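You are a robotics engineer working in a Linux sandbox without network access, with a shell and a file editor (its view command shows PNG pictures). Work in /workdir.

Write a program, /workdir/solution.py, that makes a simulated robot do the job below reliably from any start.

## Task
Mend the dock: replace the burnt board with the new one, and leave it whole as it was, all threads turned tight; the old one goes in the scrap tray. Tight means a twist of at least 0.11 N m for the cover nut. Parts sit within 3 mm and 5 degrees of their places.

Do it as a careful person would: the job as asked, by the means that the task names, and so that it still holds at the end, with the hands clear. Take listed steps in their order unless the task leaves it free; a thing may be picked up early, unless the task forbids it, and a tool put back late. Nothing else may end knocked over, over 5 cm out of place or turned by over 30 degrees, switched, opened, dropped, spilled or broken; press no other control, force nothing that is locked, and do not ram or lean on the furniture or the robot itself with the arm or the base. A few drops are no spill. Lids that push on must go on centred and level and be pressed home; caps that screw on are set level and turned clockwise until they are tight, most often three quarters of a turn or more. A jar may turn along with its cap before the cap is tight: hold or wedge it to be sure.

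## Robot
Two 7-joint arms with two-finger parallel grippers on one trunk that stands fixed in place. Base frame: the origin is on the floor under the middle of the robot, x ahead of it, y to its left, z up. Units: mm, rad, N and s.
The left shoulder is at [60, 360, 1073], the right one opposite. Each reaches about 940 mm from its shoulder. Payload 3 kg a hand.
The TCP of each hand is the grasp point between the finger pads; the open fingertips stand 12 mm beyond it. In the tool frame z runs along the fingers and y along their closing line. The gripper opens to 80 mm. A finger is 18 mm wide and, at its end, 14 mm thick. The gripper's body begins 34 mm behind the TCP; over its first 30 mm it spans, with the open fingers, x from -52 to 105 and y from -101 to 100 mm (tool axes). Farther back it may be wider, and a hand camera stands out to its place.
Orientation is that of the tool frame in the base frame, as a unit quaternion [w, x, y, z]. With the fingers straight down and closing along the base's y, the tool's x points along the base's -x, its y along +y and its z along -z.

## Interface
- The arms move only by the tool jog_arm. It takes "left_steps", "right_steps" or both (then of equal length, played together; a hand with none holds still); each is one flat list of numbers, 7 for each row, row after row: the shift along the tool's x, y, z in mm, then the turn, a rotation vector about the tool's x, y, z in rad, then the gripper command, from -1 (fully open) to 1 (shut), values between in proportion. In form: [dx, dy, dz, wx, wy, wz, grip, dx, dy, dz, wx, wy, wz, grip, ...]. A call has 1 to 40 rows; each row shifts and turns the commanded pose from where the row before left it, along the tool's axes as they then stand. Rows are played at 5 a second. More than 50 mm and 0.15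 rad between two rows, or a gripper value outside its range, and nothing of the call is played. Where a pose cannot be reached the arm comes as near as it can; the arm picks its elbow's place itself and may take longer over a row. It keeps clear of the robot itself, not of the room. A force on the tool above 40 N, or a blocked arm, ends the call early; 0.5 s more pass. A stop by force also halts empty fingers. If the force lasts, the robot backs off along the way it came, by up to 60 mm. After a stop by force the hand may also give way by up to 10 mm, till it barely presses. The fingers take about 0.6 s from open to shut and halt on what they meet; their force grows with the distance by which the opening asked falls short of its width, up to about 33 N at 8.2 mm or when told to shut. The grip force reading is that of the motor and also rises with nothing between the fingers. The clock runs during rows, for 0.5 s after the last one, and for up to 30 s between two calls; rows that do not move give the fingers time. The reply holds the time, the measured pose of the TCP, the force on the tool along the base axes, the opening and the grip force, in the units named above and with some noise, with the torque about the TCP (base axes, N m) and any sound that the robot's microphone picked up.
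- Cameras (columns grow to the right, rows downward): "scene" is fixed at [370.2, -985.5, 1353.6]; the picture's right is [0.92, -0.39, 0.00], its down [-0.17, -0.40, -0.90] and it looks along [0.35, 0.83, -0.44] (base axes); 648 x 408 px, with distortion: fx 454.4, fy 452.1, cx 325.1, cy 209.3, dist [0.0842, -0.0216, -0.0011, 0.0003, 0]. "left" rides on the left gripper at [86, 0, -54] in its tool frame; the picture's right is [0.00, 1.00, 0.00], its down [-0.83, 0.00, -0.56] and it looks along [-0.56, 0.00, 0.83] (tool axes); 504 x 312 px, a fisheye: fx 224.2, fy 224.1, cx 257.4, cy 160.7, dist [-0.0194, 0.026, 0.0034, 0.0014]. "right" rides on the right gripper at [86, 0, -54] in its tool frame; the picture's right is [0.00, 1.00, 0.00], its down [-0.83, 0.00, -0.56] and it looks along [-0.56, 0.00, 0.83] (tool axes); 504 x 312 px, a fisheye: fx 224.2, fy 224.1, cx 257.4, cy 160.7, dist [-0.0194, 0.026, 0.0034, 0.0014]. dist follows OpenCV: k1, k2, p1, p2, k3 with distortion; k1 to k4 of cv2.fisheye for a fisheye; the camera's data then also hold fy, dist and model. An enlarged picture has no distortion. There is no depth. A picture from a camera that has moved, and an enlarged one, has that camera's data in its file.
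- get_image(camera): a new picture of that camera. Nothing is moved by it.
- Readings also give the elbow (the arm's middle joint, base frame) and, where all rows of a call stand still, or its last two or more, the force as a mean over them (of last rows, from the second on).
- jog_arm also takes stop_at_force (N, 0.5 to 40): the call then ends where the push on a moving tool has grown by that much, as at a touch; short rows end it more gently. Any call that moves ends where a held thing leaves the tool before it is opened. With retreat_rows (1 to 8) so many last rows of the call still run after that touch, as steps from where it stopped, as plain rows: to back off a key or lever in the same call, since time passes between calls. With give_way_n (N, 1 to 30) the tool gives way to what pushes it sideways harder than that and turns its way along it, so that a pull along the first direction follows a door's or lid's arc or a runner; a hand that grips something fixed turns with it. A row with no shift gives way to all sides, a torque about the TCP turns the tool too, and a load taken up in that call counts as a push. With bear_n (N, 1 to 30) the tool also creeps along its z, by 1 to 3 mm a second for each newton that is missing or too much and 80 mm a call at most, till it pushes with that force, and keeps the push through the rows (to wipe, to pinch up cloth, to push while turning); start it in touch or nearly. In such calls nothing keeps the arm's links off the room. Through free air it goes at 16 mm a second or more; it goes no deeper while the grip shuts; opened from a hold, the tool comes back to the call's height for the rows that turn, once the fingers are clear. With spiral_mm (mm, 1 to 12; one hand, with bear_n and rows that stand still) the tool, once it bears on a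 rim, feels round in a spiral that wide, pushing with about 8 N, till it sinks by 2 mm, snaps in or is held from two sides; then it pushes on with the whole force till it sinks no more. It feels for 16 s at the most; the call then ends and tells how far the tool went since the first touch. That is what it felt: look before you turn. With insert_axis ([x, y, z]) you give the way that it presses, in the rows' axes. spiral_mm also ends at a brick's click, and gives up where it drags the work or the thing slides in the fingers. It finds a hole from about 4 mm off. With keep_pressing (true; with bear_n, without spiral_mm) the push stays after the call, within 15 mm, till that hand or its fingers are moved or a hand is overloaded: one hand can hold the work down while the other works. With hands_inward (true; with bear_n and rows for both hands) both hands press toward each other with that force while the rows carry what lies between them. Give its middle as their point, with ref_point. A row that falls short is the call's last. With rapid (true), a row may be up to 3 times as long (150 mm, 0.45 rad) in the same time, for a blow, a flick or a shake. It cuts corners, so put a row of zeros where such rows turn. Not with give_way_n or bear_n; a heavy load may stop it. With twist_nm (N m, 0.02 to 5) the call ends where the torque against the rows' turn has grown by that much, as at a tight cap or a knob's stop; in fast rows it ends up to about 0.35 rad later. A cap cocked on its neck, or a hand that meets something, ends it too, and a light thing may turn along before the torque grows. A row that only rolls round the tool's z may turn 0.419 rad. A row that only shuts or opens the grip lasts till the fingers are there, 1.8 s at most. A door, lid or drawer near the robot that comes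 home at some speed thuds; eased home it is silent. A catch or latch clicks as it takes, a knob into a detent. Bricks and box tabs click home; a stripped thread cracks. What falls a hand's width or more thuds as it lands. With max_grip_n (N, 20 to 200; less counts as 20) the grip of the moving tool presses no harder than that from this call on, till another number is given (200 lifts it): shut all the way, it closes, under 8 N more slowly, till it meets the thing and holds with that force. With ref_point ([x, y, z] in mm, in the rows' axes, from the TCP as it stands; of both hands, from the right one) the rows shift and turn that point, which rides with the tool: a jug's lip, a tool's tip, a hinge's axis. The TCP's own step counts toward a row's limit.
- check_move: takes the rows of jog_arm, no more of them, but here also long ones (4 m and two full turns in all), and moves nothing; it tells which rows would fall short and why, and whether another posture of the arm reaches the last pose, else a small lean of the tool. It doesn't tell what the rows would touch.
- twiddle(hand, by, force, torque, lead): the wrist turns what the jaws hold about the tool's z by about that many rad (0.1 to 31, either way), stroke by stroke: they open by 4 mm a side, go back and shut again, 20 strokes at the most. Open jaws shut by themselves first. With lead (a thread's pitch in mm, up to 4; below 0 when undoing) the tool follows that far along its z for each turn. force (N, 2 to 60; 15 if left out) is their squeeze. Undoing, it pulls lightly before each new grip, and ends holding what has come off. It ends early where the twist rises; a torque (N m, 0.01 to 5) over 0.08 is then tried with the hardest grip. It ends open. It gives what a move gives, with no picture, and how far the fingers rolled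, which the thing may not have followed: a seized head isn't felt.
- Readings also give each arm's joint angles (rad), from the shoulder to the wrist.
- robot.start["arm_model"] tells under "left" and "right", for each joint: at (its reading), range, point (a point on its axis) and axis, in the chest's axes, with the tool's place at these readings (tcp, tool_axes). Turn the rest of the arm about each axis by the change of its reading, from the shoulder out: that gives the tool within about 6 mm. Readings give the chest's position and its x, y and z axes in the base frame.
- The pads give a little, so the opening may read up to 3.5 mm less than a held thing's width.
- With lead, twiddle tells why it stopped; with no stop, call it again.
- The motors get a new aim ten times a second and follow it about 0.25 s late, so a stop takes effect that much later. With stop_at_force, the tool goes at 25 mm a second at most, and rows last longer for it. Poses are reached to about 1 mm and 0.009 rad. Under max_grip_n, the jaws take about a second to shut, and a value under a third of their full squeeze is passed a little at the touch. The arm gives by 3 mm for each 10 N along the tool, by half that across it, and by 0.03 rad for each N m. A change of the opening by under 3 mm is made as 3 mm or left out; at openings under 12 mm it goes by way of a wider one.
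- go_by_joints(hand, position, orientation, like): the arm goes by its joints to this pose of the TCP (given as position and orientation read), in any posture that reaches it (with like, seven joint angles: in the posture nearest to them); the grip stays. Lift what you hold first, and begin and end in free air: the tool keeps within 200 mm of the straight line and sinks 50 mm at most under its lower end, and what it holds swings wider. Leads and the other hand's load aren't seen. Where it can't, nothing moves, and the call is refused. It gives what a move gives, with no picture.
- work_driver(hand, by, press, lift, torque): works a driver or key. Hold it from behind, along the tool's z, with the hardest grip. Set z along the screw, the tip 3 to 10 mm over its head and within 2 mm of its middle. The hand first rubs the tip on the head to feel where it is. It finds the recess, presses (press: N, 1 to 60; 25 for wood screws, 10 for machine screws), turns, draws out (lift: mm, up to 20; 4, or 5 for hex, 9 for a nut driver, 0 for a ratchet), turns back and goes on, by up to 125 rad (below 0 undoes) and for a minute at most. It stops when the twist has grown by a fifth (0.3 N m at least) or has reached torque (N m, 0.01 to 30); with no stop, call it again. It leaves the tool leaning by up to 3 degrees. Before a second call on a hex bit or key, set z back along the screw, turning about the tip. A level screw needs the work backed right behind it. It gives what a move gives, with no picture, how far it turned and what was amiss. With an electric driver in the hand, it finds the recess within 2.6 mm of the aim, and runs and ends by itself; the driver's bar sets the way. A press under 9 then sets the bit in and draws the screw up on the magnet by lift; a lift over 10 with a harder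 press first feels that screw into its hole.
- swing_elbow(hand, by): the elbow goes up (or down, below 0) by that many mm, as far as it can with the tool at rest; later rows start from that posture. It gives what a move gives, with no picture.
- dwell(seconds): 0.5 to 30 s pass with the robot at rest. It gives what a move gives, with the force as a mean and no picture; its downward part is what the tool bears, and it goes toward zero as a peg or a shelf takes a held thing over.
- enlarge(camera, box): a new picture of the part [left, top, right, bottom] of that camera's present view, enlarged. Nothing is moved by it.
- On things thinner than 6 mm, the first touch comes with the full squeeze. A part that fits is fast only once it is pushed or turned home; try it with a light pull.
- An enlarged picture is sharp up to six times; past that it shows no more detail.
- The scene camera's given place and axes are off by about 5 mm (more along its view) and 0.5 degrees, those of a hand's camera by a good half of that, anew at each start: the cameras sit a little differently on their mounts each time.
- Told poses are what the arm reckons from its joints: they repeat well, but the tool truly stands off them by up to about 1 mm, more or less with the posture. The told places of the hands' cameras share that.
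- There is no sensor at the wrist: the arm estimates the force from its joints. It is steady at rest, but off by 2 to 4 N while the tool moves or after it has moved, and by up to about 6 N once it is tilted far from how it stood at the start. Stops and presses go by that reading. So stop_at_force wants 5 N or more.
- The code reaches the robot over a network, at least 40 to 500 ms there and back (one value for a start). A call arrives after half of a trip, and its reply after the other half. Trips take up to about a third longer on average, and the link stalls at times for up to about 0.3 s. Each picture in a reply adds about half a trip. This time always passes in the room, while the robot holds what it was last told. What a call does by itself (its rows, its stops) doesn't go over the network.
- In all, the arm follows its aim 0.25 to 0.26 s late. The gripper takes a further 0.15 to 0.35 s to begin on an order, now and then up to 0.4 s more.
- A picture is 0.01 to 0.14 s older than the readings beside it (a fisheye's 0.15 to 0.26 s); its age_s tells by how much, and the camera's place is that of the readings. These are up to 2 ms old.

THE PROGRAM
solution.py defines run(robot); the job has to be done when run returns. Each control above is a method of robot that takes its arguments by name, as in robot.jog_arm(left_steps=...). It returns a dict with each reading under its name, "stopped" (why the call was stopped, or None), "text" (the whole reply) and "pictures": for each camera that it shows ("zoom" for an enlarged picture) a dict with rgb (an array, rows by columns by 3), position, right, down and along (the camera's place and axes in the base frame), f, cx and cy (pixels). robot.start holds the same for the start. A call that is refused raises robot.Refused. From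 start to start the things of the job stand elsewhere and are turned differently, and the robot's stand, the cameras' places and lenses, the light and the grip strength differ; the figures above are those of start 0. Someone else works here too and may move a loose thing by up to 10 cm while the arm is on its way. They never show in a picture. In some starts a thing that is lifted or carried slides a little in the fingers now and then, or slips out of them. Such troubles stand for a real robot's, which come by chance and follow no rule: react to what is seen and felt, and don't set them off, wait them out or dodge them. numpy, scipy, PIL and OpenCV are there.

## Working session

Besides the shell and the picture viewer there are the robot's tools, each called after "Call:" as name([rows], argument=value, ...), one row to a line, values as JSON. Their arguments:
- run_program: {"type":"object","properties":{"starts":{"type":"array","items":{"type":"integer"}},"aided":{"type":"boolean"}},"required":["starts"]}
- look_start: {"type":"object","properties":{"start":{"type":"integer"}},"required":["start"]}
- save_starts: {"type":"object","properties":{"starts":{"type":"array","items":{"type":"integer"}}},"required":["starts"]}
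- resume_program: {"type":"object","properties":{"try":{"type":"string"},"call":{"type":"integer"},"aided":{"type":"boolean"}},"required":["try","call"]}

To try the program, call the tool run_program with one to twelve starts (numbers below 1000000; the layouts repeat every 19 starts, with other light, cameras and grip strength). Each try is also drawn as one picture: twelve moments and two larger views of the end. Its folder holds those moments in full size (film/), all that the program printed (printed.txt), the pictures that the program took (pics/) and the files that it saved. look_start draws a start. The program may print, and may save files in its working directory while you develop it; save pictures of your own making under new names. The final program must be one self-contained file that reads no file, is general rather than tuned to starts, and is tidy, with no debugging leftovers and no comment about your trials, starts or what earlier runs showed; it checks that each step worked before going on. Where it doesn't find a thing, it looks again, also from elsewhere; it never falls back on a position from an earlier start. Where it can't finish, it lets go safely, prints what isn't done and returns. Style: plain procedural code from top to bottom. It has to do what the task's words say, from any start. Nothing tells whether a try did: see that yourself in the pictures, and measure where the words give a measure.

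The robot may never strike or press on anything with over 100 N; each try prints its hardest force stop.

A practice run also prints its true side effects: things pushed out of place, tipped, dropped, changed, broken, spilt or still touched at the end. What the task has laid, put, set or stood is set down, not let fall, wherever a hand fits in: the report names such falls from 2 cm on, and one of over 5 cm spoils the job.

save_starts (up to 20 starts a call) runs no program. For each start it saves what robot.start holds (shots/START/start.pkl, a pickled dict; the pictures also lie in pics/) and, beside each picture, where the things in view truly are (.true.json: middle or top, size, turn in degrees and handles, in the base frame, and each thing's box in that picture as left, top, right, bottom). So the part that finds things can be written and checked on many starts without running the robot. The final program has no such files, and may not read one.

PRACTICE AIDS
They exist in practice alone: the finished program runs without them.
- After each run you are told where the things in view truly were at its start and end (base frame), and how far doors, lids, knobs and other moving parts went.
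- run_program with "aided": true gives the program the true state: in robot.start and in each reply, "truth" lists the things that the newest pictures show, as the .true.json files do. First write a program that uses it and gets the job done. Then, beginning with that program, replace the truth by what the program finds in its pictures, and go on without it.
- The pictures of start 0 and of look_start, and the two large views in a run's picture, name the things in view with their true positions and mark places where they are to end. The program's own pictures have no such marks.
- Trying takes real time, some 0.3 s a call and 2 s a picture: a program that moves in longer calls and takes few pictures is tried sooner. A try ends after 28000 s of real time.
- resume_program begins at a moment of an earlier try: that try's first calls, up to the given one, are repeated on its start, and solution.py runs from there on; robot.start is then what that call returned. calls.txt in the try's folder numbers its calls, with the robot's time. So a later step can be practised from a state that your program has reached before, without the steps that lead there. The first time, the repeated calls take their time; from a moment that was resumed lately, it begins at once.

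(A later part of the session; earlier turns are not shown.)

```bash
cd /workdir && sed -n 330,600p src/f_job.py
```

```text
    own, entry, seat = hands[hand], shapes[name]["entry"], seat_of(name)
    goal = seat @ inverse(own["hold"])
    if name == "cover":
        travel(hand, within_reach(hand, raised(goal, entry + 6) @ pose_at([18, 0, 0])))
    else:
        travel(hand, raised(goal, RIM_HEIGHT + 6 - seats[name][2, 3]))
    measure_hold(hand)
    if not is_still_there(hand, HOUSING, places["housing"], corners_at("housing")):
        raise Setback("the dock was not where it had been seen")
    goal = seat @ inverse(own["hold"])
    go(hand, raised(goal, max(own["aim"][2, 3] - goal[2, 3], entry + 6)), step=5.0)
    if name != "cover":
        if lower(hand, raised(goal, entry + 7)) > 2:
            lift(hand, 10)
            raise Setback(f"the {name} met something on its way in")
        measure_hold(hand)
    push_home(hand, name, seat)
    let_go(hand)


def grip_nut_on_stud(hand, name):
    set_jaws(hand, shapes[name]["jaws"][0][2])
    grasp = pose_at(places[name][:3, 3] + shapes[name]["grip"], yaw_of(hands[hand]["aim"]))
    align(hand, raised(grasp, 13))
    if lower(hand, grasp) > 2.5:
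        go(hand, raised(grasp, 30))
        raise Setback("the fingers met something on their way down to the nut")


def twiddle(hand, by, **options):
    reply = call("twiddle", hand=hand, by=by, force=30, lead=THREAD_PITCH * np.sign(by), **options)
    hands[hand].update(aim=hand_pose(hand), grip=1 - jaw_width(hand) / 40)
    return reply["stopped"] or ""


# ---------------------------------------------------------------- the steps of the job
# Each step makes one attempt and gives whether a last look showed it done.

TIGHT = 0.25        # N m asked of the wrist, well over the 0.11 that counts as tight


def is_on_stud(name):
    return is_upright(name) and apart(places[name], seat_of(name)) < 4 and places[name][2, 3] > mat_height() + 30


def is_in_tray(name):
    x, y, z = carry_points(inverse(places["tray"]), corners_at(name)).T
    return np.abs(x).max() < TRAY_FLOOR[0] + 4 and np.abs(y).max() < TRAY_FLOOR[1] + 4 and z.min() < TRAY_FLOOR[2] + 5


def lies_free(name):
    """Whether the part lies beside the dock and reaches over no other thing."""
    outlines = {thing: cv2.convexHull(np.float32(corners_at(thing)[:, :2])) for thing in places}
    return is_aside(name) and all(cv2.intersectConvexConvex(outlines[name], outline)[0] < 1
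                                  for thing, outline in outlines.items() if thing != name)


def set_aside(name):
    if not lies_free(name):
        locate_dock()
        ways = ways_to_take(name) or make_room(name)
        move_to_spot(name, [way for way in ways if way["odd"] <= NEARLY_SQUARE] or ways)
    return lies_free(name)


def unscrew(name):
    if not is_on_stud(name):
        return set_aside(name)
    hand = use(best_hand(seat_of(name)))
    way, spot = choose_spot(name, [way for way in square_ways(name) if way["hand"] == hand][:1])
    if spot is None:
        raise Stuck(f"there is no free place for the {name}")
    locate_dock()
    locate(use(hand), name)
    if not is_on_stud(name):
        return False
    grip_nut_on_stud(hand, name)
    own = hands[hand]
    for _ in range(5):
        twiddle(hand, -31)
        if jaw_width(hand) < way["width"] + 2.5:
            break
    else:
        go(hand, raised(own["aim"], 30))
        raise Setback(f"the {name} did not come off")
    own.update(load=name, grip=1.0, hold=inverse(way["grip"]), width=way["width"], opening=way["opening"], spare=spot)
    set_down(hand, spot)
    locate(hand, name)
    return lies_free(name)


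def scrap(name):
    if "new board" not in seats:
        hand = locate_dock()
        turn = yaw_of(inverse(places["housing"]) @ locate(hand, name))
        seats["new board"] = seats[name] = seats[name] @ pose_at([0, 0, 0], 180 * round(turn / 180))
        search(hand, "tray", places["tray"][:3, 3])
    if not is_in_tray(name):
        way = way_to(name, lambda way: spot_in_tray(name, way) is not None)
        take(name, way, None if is_aside(name) else choose_spot(name, [way])[1])
        lay_in_tray(name, way)
        locate(way["hand"], name, yaw_of(hands[way["hand"]]["aim"]))
    if not is_in_tray(name):
        lost.add("tray")
    return is_in_tray(name)


def check_scrap(name):
    hand = use(best_hand(places["tray"]))
    search(hand, "tray", places["tray"][:3, 3])
    locate(hand, name)
    return scrap(name)


def way_to_seat(name):
    """A nearly square way to take the part, with which the hand can also put it into its seat."""
    seat, points = seat_of(name), known_points(name)
    enough = min(20, max(reach_left(hand, seat) for hand in hands))
    return way_to(name, lambda way: way["odd"] <= (NEARLY_SQUARE if shapes[name]["period"] else 0)
                  and reach_left(way["hand"], seat) >= enough
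                  and (not shapes[name]["period"] or serves_at(way, seat, points)))


def fit(name):
    slack = 1.3 if name == "cover" else 1.0
    if not is_upright(name):
        turn_over(name)
    elif not is_aside(name) and not is_seated(name, slack):
        set_aside(name)
    elif is_aside(name):
        locate_dock()
        way = way_to_seat(name)
        spare = choose_spot(name, [way])[1] if tilt_of(places[name]) > 6 else None
        locate(way["hand"], "housing", yaw_of(seat_of(name) @ way["grip"]))
        take(name, way, spare, measured=True)
        fit_in_dock(way["hand"], name)
        if name != "cover":
            locate(way["hand"], "housing")
        locate(way["hand"], name)
    return is_seated(name, slack)


def put_nut_on_stud(name):
    """Set the nut on the tip of its stud. Gives the hand, which still holds it."""
    way = way_to_seat(name)
    hand, seat = way["hand"], seat_of(name)
    corners = carry_points(seat, corners_of(NUT))
    views = look_closely(hand, "housing", corners, two_sides(hand, seat), 32.0)
    stud, score = fit_from(views, STUD, seat, [2, 2, 0.5, 0.02, 0.02, 0.01])
    stud = stud if score >= SURE else seat
    take(name, way, measured=True)
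    yaw = yaw_of(hands[hand]["aim"])
    tip = STUD_TOP - COVER_TOP
    travel(hand, within_reach(hand, pose_at(stud[:3, 3], yaw) @ pose_at([8, 0, tip + 6 + shapes[name]["grip"][2]])))
    measure_hold(hand)
    if not (is_still_there(hand, STUD, stud, corners)
            or is_still_there(hand, COVER, places["cover"], corners_at("cover"))):
        raise Setback(f"the stud for the {name} was not where it had been seen")
    yaw = yaw_of(hands[hand]["aim"] @ hands[hand]["hold"])
    push_home(hand, name, pose_at(stud[:3, 3] + [0, 0, tip - shapes[name]["entry"]], yaw))
    places[name], hands[hand]["load"] = hand_pose(hand) @ hands[hand]["hold"], None
    return hand


def turn_tight(hand, name):
    """Turn the nut until it takes the twist while the fingertips are clear of the cover. Gives whether it did."""
    touch = seat_of(name)[2, 3] + FINGERTIP
    for _ in range(6):
        reason = twiddle(hand, 31, torque=TIGHT)
        slip = re.search(r"slip, at about ([\d.]+) N m", reason)
        twist = TIGHT if "rose to the torque" in reason else float(slip[1]) if slip else 0.0
        pose = levelled(hands[hand]["aim"])
        if twist >= 0.7 * TIGHT and pose[2, 3] > touch + 1.0:
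            return True
        go(hand, raised(pose, max(0.0, touch + 4.5 - pose[2, 3])), step=2.0)
    return False


def screw_on(name):
    if not is_upright(name):
        turn_over(name)
        return False
    if not is_aside(name) and not is_on_stud(name):
        set_aside(name)
        return False
    locate_dock()
    if is_on_stud(name):
        hand = use(best_hand(seat_of(name)))
        locate(hand, name)
        if not is_on_stud(name):
            return False
        grip_nut_on_stud(hand, name)
    else:
        hand = put_nut_on_stud(name)
    tight = turn_tight(hand, name)
    set_jaws(hand, shapes[name]["jaws"][0][2])
    go(hand, within_reach(hand, raised(hands[hand]["aim"], 30)), step=10.0)
    places[name] = seat_of(name)
    locate_dock()
    locate(use(hand), name)
    if is_on_stud(name) and places[name][2, 3] > seat_of(name)[2, 3] + 1.5:
        unscrew(name)
    return tight and is_on_stud(name)


def attempts(step, name):
    """Run a step until it reports that it is done. Before a repeat, find what has gone astray and measure the dock."""
    for repeat in range(12):
        try:
            for thing in sorted(lost):
                search(use(best_hand(places[thing])), thing, places[thing][:3, 3])
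            if repeat:
                locate_dock()
            if step(name):
                return
        except Setback as setback:
            print(f"Setback: {setback}.")
            put_back(state["working"])
    raise Stuck(f"the {name} could not be handled")


def prepare(robot):
    state.update({"robot": robot, "readings": dict(robot.start), "working": "left", "right end": -np.inf})
    for memory in (places, seats, lost, ledges):
        memory.clear()
    shapes.update({name: ways[0] for name, ways in SHAPES.items()})
    chest = pose_at(robot.start["chest position"])
    chest[:3, :3] = np.transpose(robot.start["chest axes"])
    for hand in SIDES:
        picture = robot.start["pictures"][hand]
        hands[hand] = dict(aim=hand_pose(hand), grip=-1.0, load=None, calibrated=False, mount=np.eye(4),
                           posture=list(robot.start[hand + "_joint angles"]),
                           shoulder=carry_points(chest, robot.start["arm_model"][hand]["point"][0]),
                           camera=inverse(hand_pose(hand)) @ told_pose(picture), lens=lens_of(picture),
                           size=picture["rgb"].shape[1::-1], cast=colour_cast(np.asarray(picture["rgb"])))


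def survey():
    """Find the dock, calibrate the hand that works at it, and find the tray and the new board."""
    park("right")
    find_dock("left")
    state["right end"] = places["housing"][1, 3] - 220
    feel_height()
    dock = places["housing"][:3, 3]
    search(state["working"], "tray", dock + [0, -80, 0])
    state["right end"] = min(places["tray"][1, 3] - 84, dock[1] - 170)
    search(use("left"), "new board", dock + [0, 140, 0])


def run(robot):
    prepare(robot)
    steps = [("unscrew the left nut", unscrew, "left nut"), ("unscrew the right nut", unscrew, "right nut"),
             ("lift off the cover", set_aside, "cover"), ("lift off the shield", set_aside, "shield"),
             ("scrap the burnt board", scrap, "burnt board"), ("fit the new board", fit, "new board"),
             ("put back the shield", fit, "shield"), ("put back the cover", fit, "cover"),
             ("tighten the left nut", screw_on, "left nut"), ("tighten the right nut", screw_on, "right nut"),
             ("check the scrap tray", check_scrap, "burnt board")]
    try:
        survey()
        while steps:
            attempts(*steps[0][1:])
            steps.pop(0)
        print("The dock is mended.")
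    except (Stuck, Setback, robot.Refused) as trouble:
        print(f"Stopped: {trouble}. Not done: {'; '.join(step[0] for step in steps)}.")
        put_back(state["working"])
    park(state["working"])
```

```bash
cd /workdir && cat dev/calls.py; cat runs/040_start95/printed.txt; python3 dev/calls.py 040_start95 130 200 | cut -c1-200
```

```text
# calls.py RUN a b : calls with their pictures and the camera's place
import glob,sys,json,numpy as np
run=sys.argv[1];a,b=int(sys.argv[2]),int(sys.argv[3])
L=[l.split() for l in open(f'runs/{run}/calls.txt')]
P=sorted(glob.glob(f'runs/{run}/pics/*.png'))[3:];k=0;out=[]
for l in L:
    s=f'{l[0]}:{l[1]}:{l[3][:3]}'
    if l[3] in('get_image','enlarge'):
        f=P[k];k+=1;s+='[%s %s]'%(f.split('/')[-1][:-4],' '.join('%d'%v for v in json.load(open(f[:-4]+'.json'))['position']))
    if a<=int(l[0])<=b: out.append(s)
print(' '.join(out))
Stopped: the right camera could not be calibrated. Not done: scrap the burnt board; fit the new board; put back the shield; put back the cover; tighten the left nut; tighten the right nut; check the scrap tray.
130:605.8:jog 131:607.5:jog 132:609.4:jog 133:618.0:jog 134:619.7:jog 135:621.7:jog 136:624.6:jog 137:625.9:jog 138:627.4:jog 139:629.1:jog 140:630.9:jog 141:630.9:enl[167_zoom 771 644 973] 142:637.2:
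```

```bash
cd /workdir && wc -l runs/040_start95/calls.txt; ls runs/040_start95/pics | grep png | tr '\n' ' '; echo; python3 dev/calls.py 040_start95 140 200
```

```text
192 runs/040_start95/calls.txt
000_left.png 000_right.png 000_scene.png 004_left.png 005_zoom.png 008_zoom.png 010_zoom.png 013_zoom.png 015_zoom.png 018_zoom.png 020_zoom.png 032_left.png 033_zoom.png 035_left.png 036_zoom.png 038_zoom.png 039_zoom.png 040_zoom.png 043_left.png 045_left.png 048_zoom.png 050_zoom.png 053_zoom.png 077_zoom.png 079_zoom.png 083_left.png 085_left.png 087_zoom.png 089_zoom.png 092_zoom.png 112_zoom.png 114_zoom.png 116_zoom.png 120_left.png 122_left.png 124_zoom.png 140_zoom.png 142_zoom.png 145_left.png 147_left.png 150_zoom.png 167_zoom.png 169_zoom.png 171_zoom.png 174_left.png 175_zoom.png 179_zoom.png 182_zoom.png 184_zoom.png 186_zoom.png 188_zoom.png 190_zoom.png 192_zoom.png 194_zoom.png 196_zoom.png 198_zoom.png 201_zoom.png 203_zoom.png 205_zoom.png 207_zoom.png 209_zoom.png 211_zoom.png 213_zoom.png 215_zoom.png 217_zoom.png 219_zoom.png 
140:630.9:jog 141:630.9:enl[167_zoom 771 644 973] 142:637.2:jog 143:637.3:enl[169_zoom 764 203 1002] 144:639.4:jog 145:639.4:enl[171_zoom 758 195 981] 146:640.8:jog 147:645.0:jog 148:645.0:get[174_left 606 -48 1104] 149:645.1:enl[175_zoom 606 -48 1104] 150:651.1:jog 151:655.5:jog 152:660.6:jog 153:660.6:enl[179_zoom 681 -4 1011] 154:665.2:jog 155:665.2:enl[182_zoom 782 79 1012] 156:668.3:jog 157:668.3:enl[184_zoom 752 13 1012] 158:672.8:jog 159:672.9:enl[186_zoom 621 37 1011] 160:676.1:jog 161:676.1:enl[188_zoom 615 109 1011] 162:680.7:jog 163:680.7:enl[190_zoom 681 -4 1012] 164:685.2:jog 165:685.3:enl[192_zoom 782 78 1012] 166:688.4:jog 167:688.4:enl[194_zoom 751 13 1012] 168:692.9:jog 169:692.9:enl[196_zoom 622 36 1011] 170:696.0:jog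 171:696.1:enl[198_zoom 616 110 1012] 172:700.6:jog 173:700.6:enl[201_zoom 680 -5 1012] 174:705.1:jog 175:705.2:enl[203_zoom 782 79 1012] 176:708.3:jog 177:708.3:enl[205_zoom 752 13 1012] 178:712.8:jog 179:712.9:enl[207_zoom 621 37 1012] 180:715.9:jog 181:716.0:enl[209_zoom 615 109 1012] 182:720.5:jog 183:720.6:enl[211_zoom 681 -4 1012] 184:725.1:jog 185:725.1:enl[213_zoom 782 79 1012] 186:728.2:jog 187:728.3:enl[215_zoom 751 13 1011] 188:732.8:jog 189:732.8:enl[217_zoom 622 36 1012] 190:736.0:jog 191:736.1:enl[219_zoom 615 109 1012] 192:742.4:jog
```

```bash
cd /workdir && python3 - <<'E'
from PIL import Image, ImageDraw
ns=['174_left','179_zoom','182_zoom','184_zoom','186_zoom','188_zoom','190_zoom','192_zoom','171_zoom']
W,H=520,420
M=Image.new('RGB',(3*W,3*H))
for k,n in enumerate(ns):
    im=Image.open(f'runs/040_start95/pics/{n}.png').convert('RGB'); s=min(W/im.width,H/im.height); im=im.resize((int(im.width*s),int(im.height*s)))
    ImageDraw.Draw(im).text((4,4),n,fill=(255,255,0))
    M.paste(im,(k%3*W,k//3*H))
M.save('/tmp/m95.png')
E
cat runs/040_start95/pics/179_zoom.json; ls runs/040_start95; cat dev/dbg.py
```

```text
{"position": [681.2, -4.9, 1011.9], "right": [-0.9833, 0.1819, -0.0011], "down": [0.1495, 0.8117, 0.5648], "along": [0.1037, 0.5551, -0.8253], "f": 491.8, "cx": 461.8, "cy": 162.2, "age_s": 0.227}calls.txt
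film
film.png
pics
printed.txt
solution.py


# ---- development logging
import time as _t, sys as _sys, traceback as _tb
np.set_printoptions(precision=2,suppress=True,linewidth=200)
def _show(p): return 'None' if p is None else '%.1f %.1f %.1f y%.1f t%.1f'%(*p[:3,3],yaw_of(p),tilt_of(p))
def _mname(model):
    if model is STUD: return 'stud'
    for k,t in SHAPES.items():
        for i,sh in enumerate(t):
            if sh['model'] is model: return k+('#%d'%i if i else '')
    return '..'
def _fmt(a):
    if isinstance(a,np.ndarray): return '['+_show(a)+']' if a.shape==(4,4) else str(a) if a.size<7 else '..'
    if isinstance(a,dict):
        if 'hand' in a: return '{%s turn%s op%s odd%s tilt%.0f}'%(a['hand'],a.get('turn'),a['opening'],a.get('odd'),tilt_of(a['pose']) if 'pose' in a else 0)
        if 'model' in a: return _mname(a['model'])
        return 'v%s'%a.get('n','')
    if isinstance(a,list) and a and isinstance(a[0],dict) and 'hand' in a[0]: return '%d ways'%len(a)
    if isinstance(a,list): return _mname(a) if not(a and isinstance(a[0],dict) and 'told' in a[0]) else 'v'+'+'.join(str(v['n']) for v in a)
    if isinstance(a,tuple): return '('+', '.join(_fmt(x) for x in a)+')'
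    if isinstance(a,float): return '%.2f'%a
    if callable(a): return ''
    return str(a)
_depth=[0];_n=[0];_quiet=[0]
def _log(*a): print('%6.1f'%state['readings']['clock'],' '*_depth[0]+' '.join(str(x) for x in a))
def _wrap(name,enter=False):
    f=globals()[name]
    def g(*a,**k):
        if enter: _log('>',name,*[_fmt(x) for x in a],'c%d'%_n[0],'q3=%.2f'%state['readings'][state['working']+'_joint angles'][2])
        _depth[0]+=1;_quiet[0]+=name=='identify'
        try: r=f(*a,**k)
        finally: _depth[0]-=1;_quiet[0]-=name=='identify'
        if not enter or r is not None: _log(name,*([] if enter else [_fmt(x) for x in a]),'->',_fmt(r))
        return r
    g.__name__=name;globals()[name]=g
_call=call
def call(control,**k):
    r=_call(control,**k);_n[0]+=1
    for x in r:
        if 'sound' in x or 'heard' in x: _log('SOUND',x,r[x])
    if control=='twiddle': _log('twiddle',k['by'],r['stopped'],r.get('fingers rolled'),_show(hand_pose(k['hand'])),jaw_width(k['hand']))
    elif r.get('stopped') or any('reach' in x for x in r):
        h=state['working'];s=r['stopped'] or ''
        _log('  stop:','touch' if 'as much as was asked' in s else s.split('): ')[-1][:60],[x for x in r if 'reach' in x] or '',_show(hand_pose(h)),jaw_width(h),'F',r.get(h+'_force'))
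    return r
_look=look;_meta=[]
def look(hand,corners=None):
    v=_look(hand,corners);v['n']=len(_meta);o=hands[hand]
    _meta.append(dict(n=v['n'],hand=hand,pose=hand_pose(hand),width=jaw_width(hand),mount=o['mount'],cast=o['cast'],told=v['told'],load=o['load'],hold=o.get('hold'),clock=state['readings']['clock'],fits=[],
        lshape=[s is shapes[o['load']] for s in SHAPES[o['load']]].index(True) if o['load'] else 0,places=dict(places),shapes={k:[s is x for s in SHAPES[k]].index(True) for k,x in shapes.items()}))
    return v
_ff=fit_from
def fit_from(views,model,guess,spread,prior=None,prior_spread=None):
    r=_ff(views,model,guess,spread,prior,prior_spread);nm=_mname(model)
    for v in views: _meta[v['n']]['fits'].append(dict(name=nm,guess=guess,pose=r[0],score=r[1],spread=spread,prior=prior,prior_spread=prior_spread,views=[w['n'] for w in views]))
    if not _quiet[0]: _log('  fit',_fmt(views),nm,_show(r[0]),'s%.2f'%r[1])
    return r
_mh=measure_hold
def measure_hold(hand):
    b=hands[hand]['hold']
    try: _mh(hand)
    finally: _log('hold',_show(inverse(hands[hand]['hold'])),'change',offset_between(b,hands[hand]['hold']))
_al=align
def align(hand,goal,tolerance=0.4):
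    n=_n[0];_al(hand,goal,tolerance);_log('align',_n[0]-n,offset_between(goal,hand_pose(hand))[:3])
_is=is_seated
def is_seated(name,slack=1.0):
    r=_is(name,slack)
    if slack<2: _log('SEATED',name,r,offset_between(seat_of(name),places[name]))
    return r
for _k in 'unscrew set_aside scrap fit screw_on close_on set_down lay_in_tray fit_in_dock push_home calibrate feel_height search find_dock park move_to_spot turn_over make_room nudge turn_tight unwind'.split(): _wrap(_k,True)
for _k in 'lower plan_nudge choose_spot solve_mount raise_camera identify close_range_bias'.split(): _wrap(_k)
_run=run
def run(robot):
    import pickle,io,contextlib
    t=_t.time();buf=open('log.txt','w',buffering=1)
    with contextlib.redirect_stdout(buf):
        try: _run(robot)
        except BaseException: print(_tb.format_exc())
    buf.close();pickle.dump(_meta,open('meta.pkl','wb'))
    L=open('log.txt').read().split('\n')
    print('\n'.join(l for l in L if l and not l[:6].replace('.','').strip().isdigit())[-1200:]);print('real',round(_t.time()-t))
```

View /tmp/m95.png

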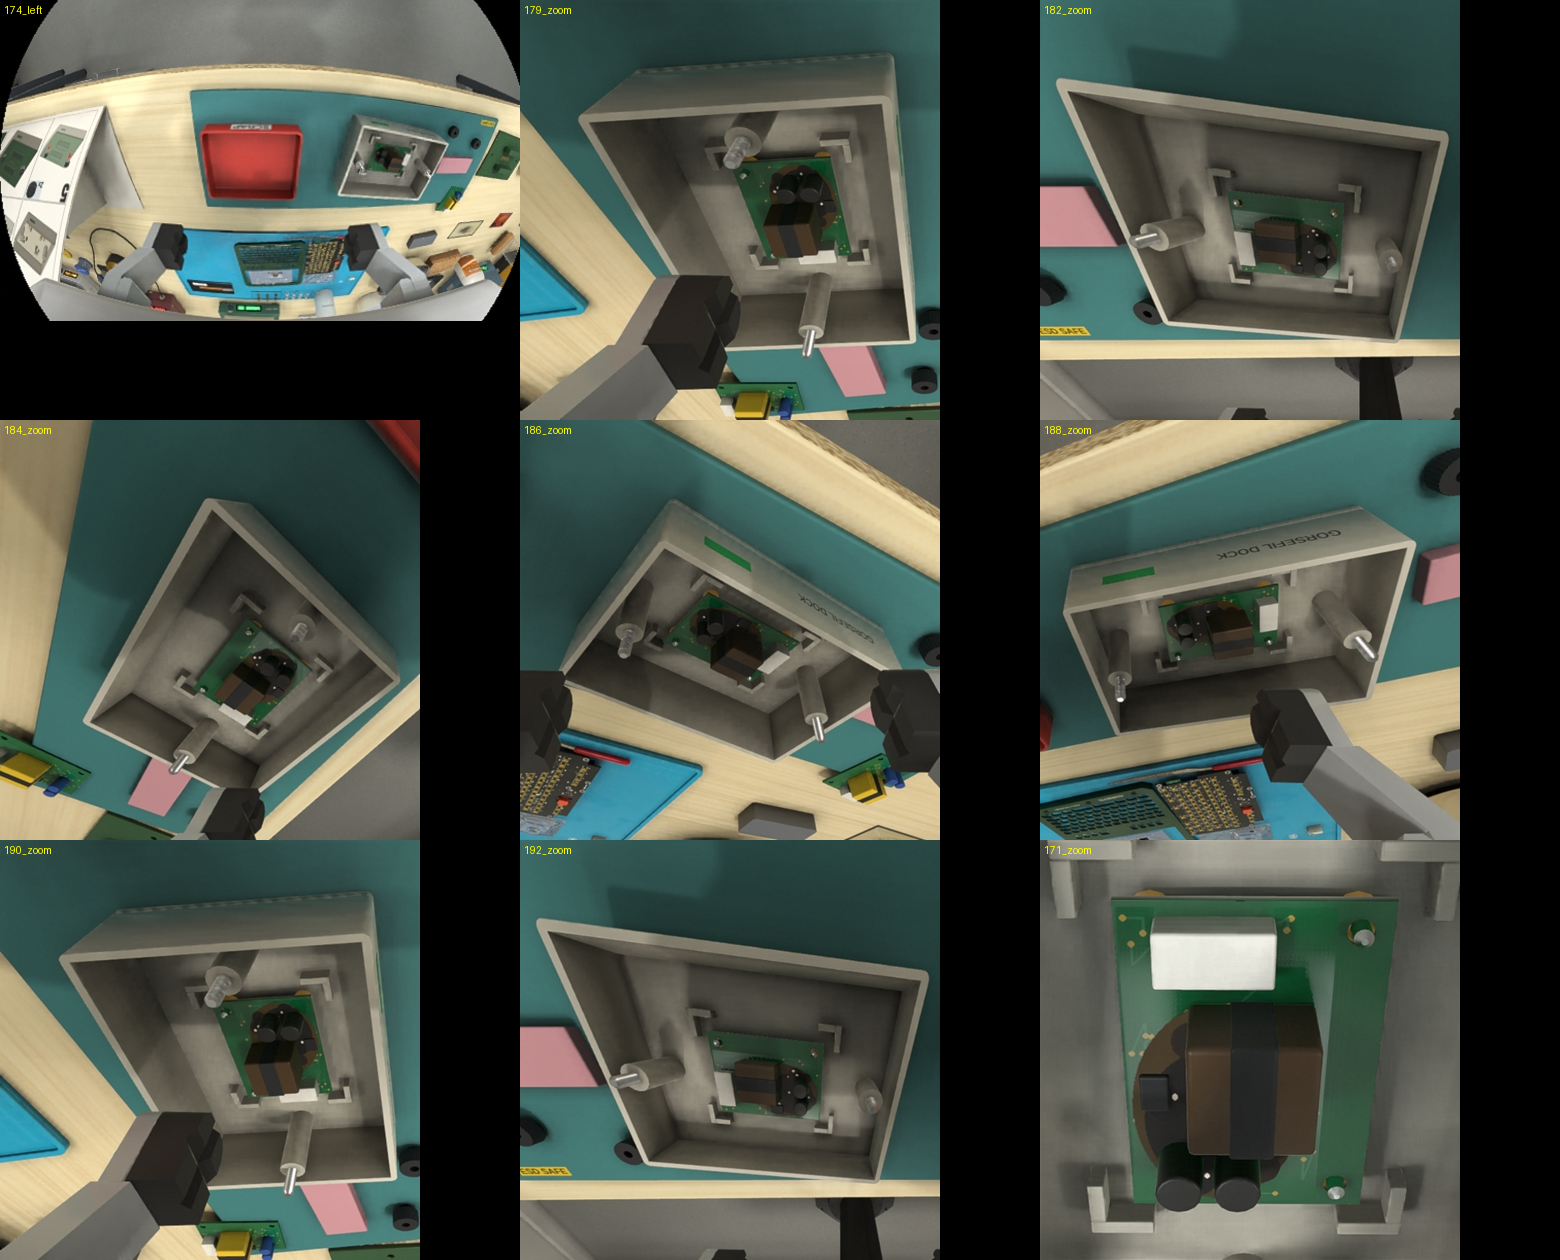

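```bash
cd /workdir && cat src/c_vision.py
```

```text
# ---------------------------------------------------------------- pictures

# Ranges of log(G / R), log(G / B) and brightness for each colour, once the cast is taken out.
# The glossy boards have a second, paler range for where they mirror a lamp.
COLOURS = dict(
    mat=(0.36, 1.10, -0.13, 0.15, 25, 255), wood=(-0.24, 0.06, 0.14, 0.48, 70, 260),
    cover=(0.16, 0.85, 0.20, 0.85, 15, 170), pink=(-0.46, -0.21, -0.12, 0.07, 90, 260),
    pcb=(0.22, 2.50, 0.18, 1.10, 15, 220, 0.10, 0.40, 0.10, 0.40, 80, 220),
    yellow=(-0.60, 0.00, 0.72, 3.50, 40, 260), gold=(-0.75, -0.05, 0.40, 2.50, 45, 260),
    brown=(-0.90, -0.04, 0.14, 0.64, 5, 150), red=(-3.00, -0.65, -0.30, 0.60, 30, 260),
    blue=(-0.10, 1.00, -1.80, -0.30, 25, 220), white=(-0.15, 0.15, -0.10, 0.20, 70, 260),
    grey=(-0.15, 0.15, -0.12, 0.14, 55, 260), black=(-0.24, 0.16, -0.20, 0.21, -20, 80))
SOFTNESS = (0.12, 0.12, 20)     # over how much of each range's end the likeness fades
MAT_TINT = np.array([0.54, 0.03])


def tint_of(rgb):
    logs = np.log(rgb + 4)
    return logs[..., 1:2] - logs[..., ::2]


def colour_cast(rgb):
    """The camera's colour cast, read off the teal mat."""
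    rgb = cv2.blur(rgb.astype(np.float32), (5, 5))
    tints, middle = tint_of(rgb)[rgb[..., 1] > 60], MAT_TINT
    for radius in (0.2, 0.12, 0.08):
        near = tints[np.linalg.norm(tints - middle, axis=1) < radius]
        if len(near) < 500:
            return np.zeros(2)
        middle = np.median(near, axis=0)
    return middle - MAT_TINT


def likeness(view, colour, scale, blur=0.0):
    """A map, 0 to 1, of how much each pixel looks like the colour; scale is in pixels to the mm."""
    if colour.startswith("no "):
        return 1 - likeness(view, colour[3:], scale, blur)
    key = (colour, round(scale, 1), round(blur, 1))
    if key not in view["maps"]:
        if colour in COLOURS:
            like = np.max([np.prod([np.clip(0.5 + np.minimum(value - low, high - value) / soft, 0, 1)
                                    for value, (low, high), soft in zip(view["channels"], ranges, SOFTNESS)], axis=0)
                           for ranges in np.reshape(COLOURS[colour], (-1, 3, 2)).tolist()], axis=0)
        else:
            level = np.log(view["channels"][2] + 8)
            contrast = level - cv2.GaussianBlur(level, (0, 0), 2.5 * scale)
            like = np.clip(contrast / (0.15 if colour == "light" else -0.25), 0, 1)
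        like = like.astype(np.float32)
        view["maps"][key] = cv2.GaussianBlur(like, (0, 0), blur) if blur else like
    return view["maps"][key]


def camera_pose(view):
    return view["told"] @ view["mount"]


def to_pixels(view, points):
    camera = camera_pose(view)
    local = (points - camera[:3, 3]) @ camera[:3, :3]
    if view["fisheye"] is None:
        flat = local[..., :2] / np.maximum(local[..., 2:], 1.0)
    else:
        radius = np.linalg.norm(local[..., :2], axis=-1, keepdims=True) + 1e-9
        angle = np.arctan2(radius, local[..., 2:])
        flat = local[..., :2] / radius * angle * np.polyval([*view["fisheye"][::-1], 1], angle ** 2)
    return flat * view["focus"] + view["centre"]


def sample(image, pixels):
    pixels = pixels.astype(np.float32)
    grid = pixels.reshape(-1, pixels.shape[-2], 2) if pixels.ndim > 1 else pixels.reshape(1, 1, 2)
    values = cv2.remap(image, grid, None, cv2.INTER_LINEAR, borderMode=cv2.BORDER_CONSTANT)
    return values.reshape(pixels.shape[:-1] + image.shape[2:])


def pixel_scale(view, point):
    """Pixels to the mm at this point."""
    steps = to_pixels(view, point + np.eye(3)) - to_pixels(view, point)
    return float(np.sqrt((steps ** 2).sum() / 2))


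def hide(view, corners):
    """Mark what a convex solid with these corners hides."""
    between = np.linspace(0, 1, 5)[:, None, None, None]
    pixels = to_pixels(view, (corners[:, None] * between + corners[None] * (1 - between)).reshape(-1, 3))
    hull = cv2.convexHull(np.clip(pixels, -2e4, 2e4).astype(np.int32))
    seen = view["seen"].copy()
    cv2.fillConvexPoly(seen, hull, 0)
    cv2.polylines(seen, [hull], True, 0, 5)
    return dict(view, seen=seen)


def told_pose(picture):
    pose = pose_at(picture["position"])
    pose[:3, :3] = Rotation.from_matrix(np.c_[picture["right"], picture["down"], picture["along"]]).as_matrix()
    return pose


def lens_of(picture):
    return dict(focus=np.array([picture["f"], picture.get("fy", picture["f"])]),
                centre=np.array([picture["cx"], picture["cy"]]),
                fisheye=list(picture["dist"]) if picture.get("model") == "fisheye" else None)


def make_view(picture, hand, opening, mount, cast):
    """A picture with its camera, its colour channels and a mask of what the hand does not hide."""
    smooth = cv2.GaussianBlur(np.asarray(picture["rgb"], np.float32), (0, 0), 0.8)
    tint = tint_of(smooth) - np.float32(cast)
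    view = dict(lens_of(picture), told=told_pose(picture), mount=mount, maps={}, root=np.sqrt(smooth + 4),
                channels=(tint[..., 0], tint[..., 1], smooth.max(axis=2)), seen=np.zeros(smooth.shape[:2], np.float32))
    view["seen"][2:-2, 2:-2] = 1
    if view["fisheye"] is not None:
        rows, columns = np.indices(view["seen"].shape)
        view["seen"] *= np.hypot(columns - view["centre"][0], rows - view["centre"][1]) < 1.08 * view["focus"][0]
    solids = [[[x, y, z] for x in (-22, 30) for y in (-100, 100) for z in (34, 50)]]
    for side in (-1, 1):
        solids.append([[x, side * (opening / 2 + y), z] for x in (-9.5, 9.5) for y in (0, 15) for z in (-12.5, 12)])
        solids.append([[x, side * (opening / 2 + y), z] for x in (-11, 11)
                       for y, z in ((4, 10), (17, 4), (8, 36), (42, 36))])
    for solid in solids:
        view = hide(view, carry_points(hand, solid))
    return view


# ---------------------------------------------------------------- fitting models to pictures

def first_hits(model, eye, points):
    """For the ray from the eye through each point: the first prism met, and where (1 = at the point)."""
    rays = points - eye
    nearest, which = np.full(len(points), np.inf), np.full(len(points), -1)
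    for index, solid in enumerate(model):
        planes = solid["planes"]
        rate = rays @ planes[:, :3].T + 1e-12
        crossing = (planes[:, 3] - planes[:, :3] @ eye) / rate
        enter = np.where(rate < 0, crossing, -np.inf).max(axis=1)
        leave = np.where(rate > 0, crossing, np.inf).min(axis=1)
        met = (enter < leave) & (enter < nearest)
        nearest[met], which[met] = enter[met], index
    return which, nearest


def colours_at(model, eye, points):
    return np.array([str(solid["colour"]) for solid in model] + ["None"])[first_hits(model, eye, points)[0]]


def silhouettes(model, eye, most):
    """Points on the coloured solids' outlines: place, tangent, way out, way in to the middle, and which solid."""
    rows = []
    for index, solid in enumerate(model):
        if solid["weight"]:
            facing = (solid["planes"][:, :3] @ eye > solid["planes"][:, 3])[solid["faces"]]
            on = np.flatnonzero(facing[:, 0] != facing[:, 1])
            on = on[::len(on) // most + 1]
            rows.append(np.c_[solid["points"][on], solid["tangents"][on],
                              solid["points"][on] - solid["corners"].mean(axis=0), np.full(len(on), index)])
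    points, tangents, spokes, owners = np.split(np.concatenate(rows), [3, 6, 9], axis=1)
    outward = unit(np.cross(tangents, points - eye))
    depths = (spokes * outward).sum(axis=1, keepdims=True)
    return points, tangents, outward * np.sign(depths), np.abs(depths), owners[:, 0].astype(int)


def patch_samples(model, eye, gap):
    """By colour: points that should show it (weight over 0) and points around that should not."""
    points, _, outward, depths, owners = silhouettes(model, eye, 50)
    deep = (depths[:, 0] > 7) & (np.arange(len(points)) % 2 == 0)
    inner = np.r_[points - outward * np.minimum(gap, depths), (points - outward * depths / 2)[deep]]
    colours, weights = (np.array([solid[key] for solid in model]) for key in ("colour", "weight"))
    rows = []
    for points, owners, sign in ((inner, np.r_[owners, owners[deep]], 1), (points + outward * gap, owners, -1)):
        keep = (colours_at(model, eye, points) == colours[owners]) == (sign > 0)
        points, owners = points[keep], owners[keep]
        rows.append(np.c_[points, sign * weights[owners] / np.bincount(owners, minlength=1)[owners], owners])
    rows = np.concatenate(rows)
    colours = colours[rows[:, 4].astype(int)]
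    return {colour: rows[colours == colour, :4] for colour in dict.fromkeys(colours)}


def edge_samples(model, eye):
    """Visible points where a solid's colour ends: place, tangent, way out and colour."""
    points, tangents, outward, _, owners = silhouettes(model, eye, 500)
    colours = np.array([str(solid["colour"]) for solid in model])[owners]
    visible = first_hits(model, eye, points)[1] > 1 - 0.6 / np.linalg.norm(points - eye, axis=1)
    visible &= colours_at(model, eye, points + 0.5 * outward) != colours
    return points[visible], tangents[visible], outward[visible], colours[visible]


def eye_in(view, pose):
    return (inverse(pose) @ camera_pose(view))[:3, 3]


def sweep(views, model, around, span, yaws, keep):
    """The best level poses of a model within span of a point, at that point's height."""
    step = 2.0
    samples = patch_samples(model, np.array([0, 0, 1e4]), 3.0)
    inner = int(span / step)
    margin = int(max(np.linalg.norm(rows[:, :2], axis=1).max() for rows in samples.values()) / step) + 2
    axis = np.arange(-inner - margin, inner + margin + 1) * step
    grid = np.stack(np.meshgrid(axis, axis, [0.0], indexing="ij"), -1)[:, :, 0] + around
    scales, size = [pixel_scale(view, np.array(around, float)) for view in views], 2 * inner + 1
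    turns = np.array([pose_at([0, 0, 0], yaw)[:2, :2].T for yaw in yaws])
    scores = np.zeros((len(yaws), size, size), np.float32)
    for colour, rows in samples.items():
        likes = [likeness(view, colour, scale, 0.7 * scale) * view["seen"] + 0.25 * (1 - view["seen"])
                 for view, scale in zip(views, scales)]
        heights = np.round(rows[:, 2] / 2) * 2
        for height in np.unique(heights):
            layer = sum(sample(like, to_pixels(view, grid + [0, 0, height])) for view, like in zip(views, likes))
            part = rows[heights == height]
            for score, cells in zip(scores, np.round(part[:, :2] @ turns / step).astype(int) + margin):
                for (i, j), weight in zip(cells, np.float32(part[:, 3])):
                    score += weight * layer[i:i + size, j:j + size]
    poses = []
    for _ in range(keep):
        k, i, j = np.unravel_index(scores.argmax(), scores.shape)
        if scores[k, i, j] <= 0:
            break
        poses.append(pose_at(grid[i + margin, j + margin], yaws[k]))
        scores[np.abs(wrap(np.array(yaws) - yaws[k])) < 35, max(0, i - 5):i + 6, max(0, j - 5):j + 6] = 0
    return poses


def patch_scores(view, samples, poses, blur):
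    """How well the colours match at each of the poses: 1 at best, 0 on a plain ground."""
    scale = pixel_scale(view, poses[0, :3, 3])
    total, weight = np.zeros(len(poses)), 0.0
    for colour, rows in samples.items():
        pixels = to_pixels(view, rows[:, :3] @ poses[:, :3, :3].transpose(0, 2, 1) + poses[:, None, :3, 3])
        seen = sample(view["seen"], pixels[0]) > 0.99
        like = sample(likeness(view, colour, scale, blur * scale), pixels)
        shares = np.abs(rows[:, 3]) * seen
        inside, outside = shares * (rows[:, 3] > 0), shares * (rows[:, 3] < 0)
        total = total + like @ inside - like @ outside * inside.sum() / max(outside.sum(), 1e-6)
        weight += inside.sum()
    whole = sum(rows[rows[:, 3] > 0, 3].sum() for rows in samples.values())
    return total / max(weight, 0.3 * whole, 1e-6)


def nudged(pose, steps):
    """The pose after shifts and turns (x, y, z, then about x, y, z) in its own axes; one for each row."""
    change = np.tile(np.eye(4), (len(steps), 1, 1))
    change[:, :3, :3] = Rotation.from_rotvec(steps[:, 3:], degrees=True).as_matrix()
    change[:, :3, 3] = steps[:, :3]
    return pose @ change


def settle(views, model, pose, spread):
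    """Search around a pose, by the given spread, for the best match of the colours."""
    random = np.random.default_rng(0)
    spread, best = np.array(spread, float), np.zeros(6)
    cover = np.diag(spread ** 2)
    if len(views) == 1 and min(spread[:2]) > 1:
        sight = eye_in(views[0], pose)
        along = np.r_[sight / max(abs(sight[2]), 0.4 * np.linalg.norm(sight)) * spread[2], 0, 0, 0]
        cover += np.outer(along, along) - np.diag([0, 0, spread[2] ** 2, 0, 0, 0])
    for gap, blur, rounds in ((2.5, 1.2, 5), (1.2, 0.5, 7)):
        samples = [patch_samples(model, eye_in(view, nudged(pose, best[None])[0]), gap) for view in views]
        for _ in range(rounds):
            steps = np.r_[[best], random.multivariate_normal(best, cover, 400)]
            poses = nudged(pose, steps)
            scores = np.mean([patch_scores(view, rows, poses, blur) for view, rows in zip(views, samples)], axis=0)
            order = np.argsort(-scores + 0.002 * ((steps / spread) ** 2).sum(axis=1))[:30]
            offsets = steps[order] - best
            cover = 0.2 * cover + 0.8 * offsets.T @ offsets / len(offsets)
            best = steps[order[:10]].mean(axis=0)
    return nudged(pose, best[None])[0]


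def match_edges(view, model, pose, reach):
    """For each model edge point in view, the place of the picture's edge within reach of it."""
    points, tangents, outward, colours = edge_samples(model, eye_in(view, pose))
    pixels, along, out = (to_pixels(view, carry_points(pose, points + step)) for step in (0, tangents, outward))
    along -= pixels
    normals = unit(along[:, ::-1] * [1, -1])
    normals *= np.sign(((out - pixels) * normals).sum(axis=1))[:, None]
    scale = pixel_scale(view, pose[:3, 3])
    side, half = int(np.clip(1.2 * scale, 4, 12)), int(max(2 * reach * scale, 4))
    offsets = np.arange(-half - side, half + side + 1) * 0.5
    taps = (pixels[:, None] + offsets[:, None] * normals[:, None]
            + np.array([-0.4, 0, 0.4])[:, None, None, None] * along[:, None])
    profile = sample(view["root"], taps).mean(axis=0)
    like = np.zeros(profile.shape[:2])
    for colour in set(colours):
        like[colours == colour] = sample(likeness(view, colour, scale), taps[:, colours == colour]).mean(axis=0)
    change = np.linalg.norm(profile[:, side + 2:2 - side] - profile[:, side - 2:-side - 2], axis=2)
    gate = like[:, :-2 * side] - like[:, 2 * side:]
    offsets = offsets[side:-side]
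    strength = change * np.clip(gate + 0.15, 0.02, 0.7) * (1 - 0.5 * (offsets / offsets[-1]) ** 2)
    rows, peak = np.arange(len(points)), strength[:, 1:-1].argmax(axis=1) + 1
    before, here, after = (change[rows, peak + k] for k in (-1, 0, 1))
    shift = offsets[peak] + 0.5 * np.clip((after - before) / np.maximum(4 * here - 2 * before - 2 * after, 1e-6), -1, 1)
    trust = np.clip(here / 0.5, 0, 1) * np.clip(gate[rows, peak] * 2 + 0.3, 0, 1)
    seen = sample(view["seen"], taps[1, :, side:-side]).min(axis=1) > 0.99
    return dict(view=view, scale=scale, points=points[seen], normals=normals[seen], trust=trust[seen],
                places=(pixels + normals * shift[:, None])[seen], share=seen.mean())


def edge_errors(matches, pose):
    errors = []
    for match in matches:
        pixels = to_pixels(match["view"], carry_points(pose, match["points"]))
        errors.append(((pixels - match["places"]) * match["normals"]).sum(axis=1) / match["scale"])
    return np.concatenate(errors)


def offset_between(pose, other):
    """The shifts and turns that lead from one pose to another, in the first one's axes."""
    change = inverse(pose) @ other
    return np.r_[change[:3, 3], Rotation.from_matrix(change[:3, :3]).as_rotvec(degrees=True)]


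def refine(views, model, pose, spread, prior=None):
    """Fit a pose to the edges in the views. Gives it with the share of the visible edges that agree."""
    prior = pose if prior is None else prior
    steps, stiffness = offset_between(prior, pose), np.array(spread, float) ** -2
    for reach in (2.0, 1.2, 0.8):
        matches = [match_edges(view, model, pose, reach) for view in views]
        trust = np.concatenate([match["trust"] for match in matches])
        if len(trust) < 6:
            return pose, 0.0
        pixel = 1 / min(match["scale"] for match in matches)
        for _ in range(4):
            errors = edge_errors(matches, pose)
            slopes = np.array([edge_errors(matches, near) - errors
                               for near in nudged(prior, steps + 0.01 * np.eye(6))]).T / 0.01
            weights = trust / (1 + (errors / max(reach / 4, pixel / 2)) ** 2) * 2000 / len(trust)
            steps = steps - np.linalg.solve(slopes.T * weights @ slopes + np.diag(stiffness),
                                            slopes.T @ (weights * errors) + steps * stiffness)
            pose = nudged(prior, steps[None])[0]
    agree = trust * (np.abs(edge_errors(matches, pose)) < max(0.4, pixel))
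    return pose, agree.mean() * min(1.0, max(match["share"] for match in matches) / 0.3)


def solve_mount(cameras, poses):
    """The camera's true mount and the pose of one level thing, from its fits in several views."""
    prior = pose_at(poses[0][:3, 3], yaw_of(poses[0]))

    def unpack(values):
        return nudged(prior, values[None, :6])[0], nudged(np.eye(4), values[None, 6:])[0]

    def misfits(values):
        thing, mount = unpack(values)
        return np.array([offset_between(thing, camera @ mount @ inverse(camera) @ pose)
                         for camera, pose in zip(cameras, poses)])

    def weighed(values):
        return np.r_[(misfits(values) / [0.3, 0.3, 0.3, 0.25, 0.25, 0.08]).ravel(),
                     values / [30, 30, 30, 0.1, 0.1, 10, 4, 4, 5, 0.4, 0.4, 0.4]]

    values = least_squares(weighed, np.zeros(12), loss="soft_l1", f_scale=2.0).x
    return *unpack(values), np.abs(misfits(values)[:, :3]).max()


def colour_match(views, model, pose):
    """How well the colours match at this pose; each of the model's main colours has to be there."""
    main, matches = {solid["colour"] for solid in model if solid["weight"] >= 2}, []
    for view in views:
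        samples = patch_samples(model, eye_in(view, pose), 1.5)
        matches.append(min([patch_scores(view, samples, pose[None], 0.3)[0]]
                           + [1.5 * patch_scores(view, {colour: samples[colour]}, pose[None], 0.3)[0]
                              for colour in main & set(samples)]))
    return np.mean(matches)


def fit_from(views, model, guess, spread, prior=None, prior_spread=None):
    """Colours first, then edges. Gives the pose and a score: about 0.8 for the real thing, under 0.4 for others.

    The shield's holes and the cover's contacts repeat, so these two are also tried one pitch to each side.
    """
    start = settle(views, model, guess, spread)
    prior = guess if prior is None else prior
    prior_spread = 2.0 * np.array(spread) if prior_spread is None else prior_spread
    hops = [(0, 0)] + [(1, 0), (-1, 0), (0, 1), (0, -1)] * (model is SHIELD or model is COVER)
    best = None
    for _ in range(3):
        starts = [start @ pose_at([HOLE_PITCH * i, HOLE_PITCH * j, 0]) for i, j in hops]
        choice = np.argmax([colour_match(views, model, pose) for pose in starts])
        if best is not None and choice == 0:
            break
        start, agreement = refine(views, model, starts[choice], prior_spread, prior)
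        best = start, np.sqrt(agreement * max(0.0, colour_match(views, model, start)))
    return best


def poses_by_holes(views):
    """The shield's pose from each enlarged view that shows its whole grid of holes."""
    poses = []
    for view in views:
        if view["fisheye"] is None:
            level = np.log(view["channels"][2] + 8)
            ground = cv2.morphologyEx(level, cv2.MORPH_CLOSE, np.ones((21, 21), np.uint8))
            settings = cv2.SimpleBlobDetector_Params()
            settings.minArea, settings.minDistBetweenBlobs, settings.minConvexity = 5, 4, 0.85
            found, centres = cv2.findCirclesGrid(np.uint8(255 * np.exp(level - ground)), (7, 5),
                                                 blobDetector=cv2.SimpleBlobDetector_create(settings))
            if found:
                rays = (centres.reshape(-1, 2) - view["centre"]) / view["focus"]
                _, turn, shift = cv2.solvePnP(HOLES * [1, 1, 0], rays, np.eye(3), None, flags=cv2.SOLVEPNP_IPPE)
                pose = camera_pose(view) @ turned(np.degrees(turn[:, 0]), shift[:, 0])
                poses.append(pose @ turned([180 * (pose[2, 2] < 0), 0, 0]) @ pose_at([0, 0, -HOLES[0, 2]]))
    return poses
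```

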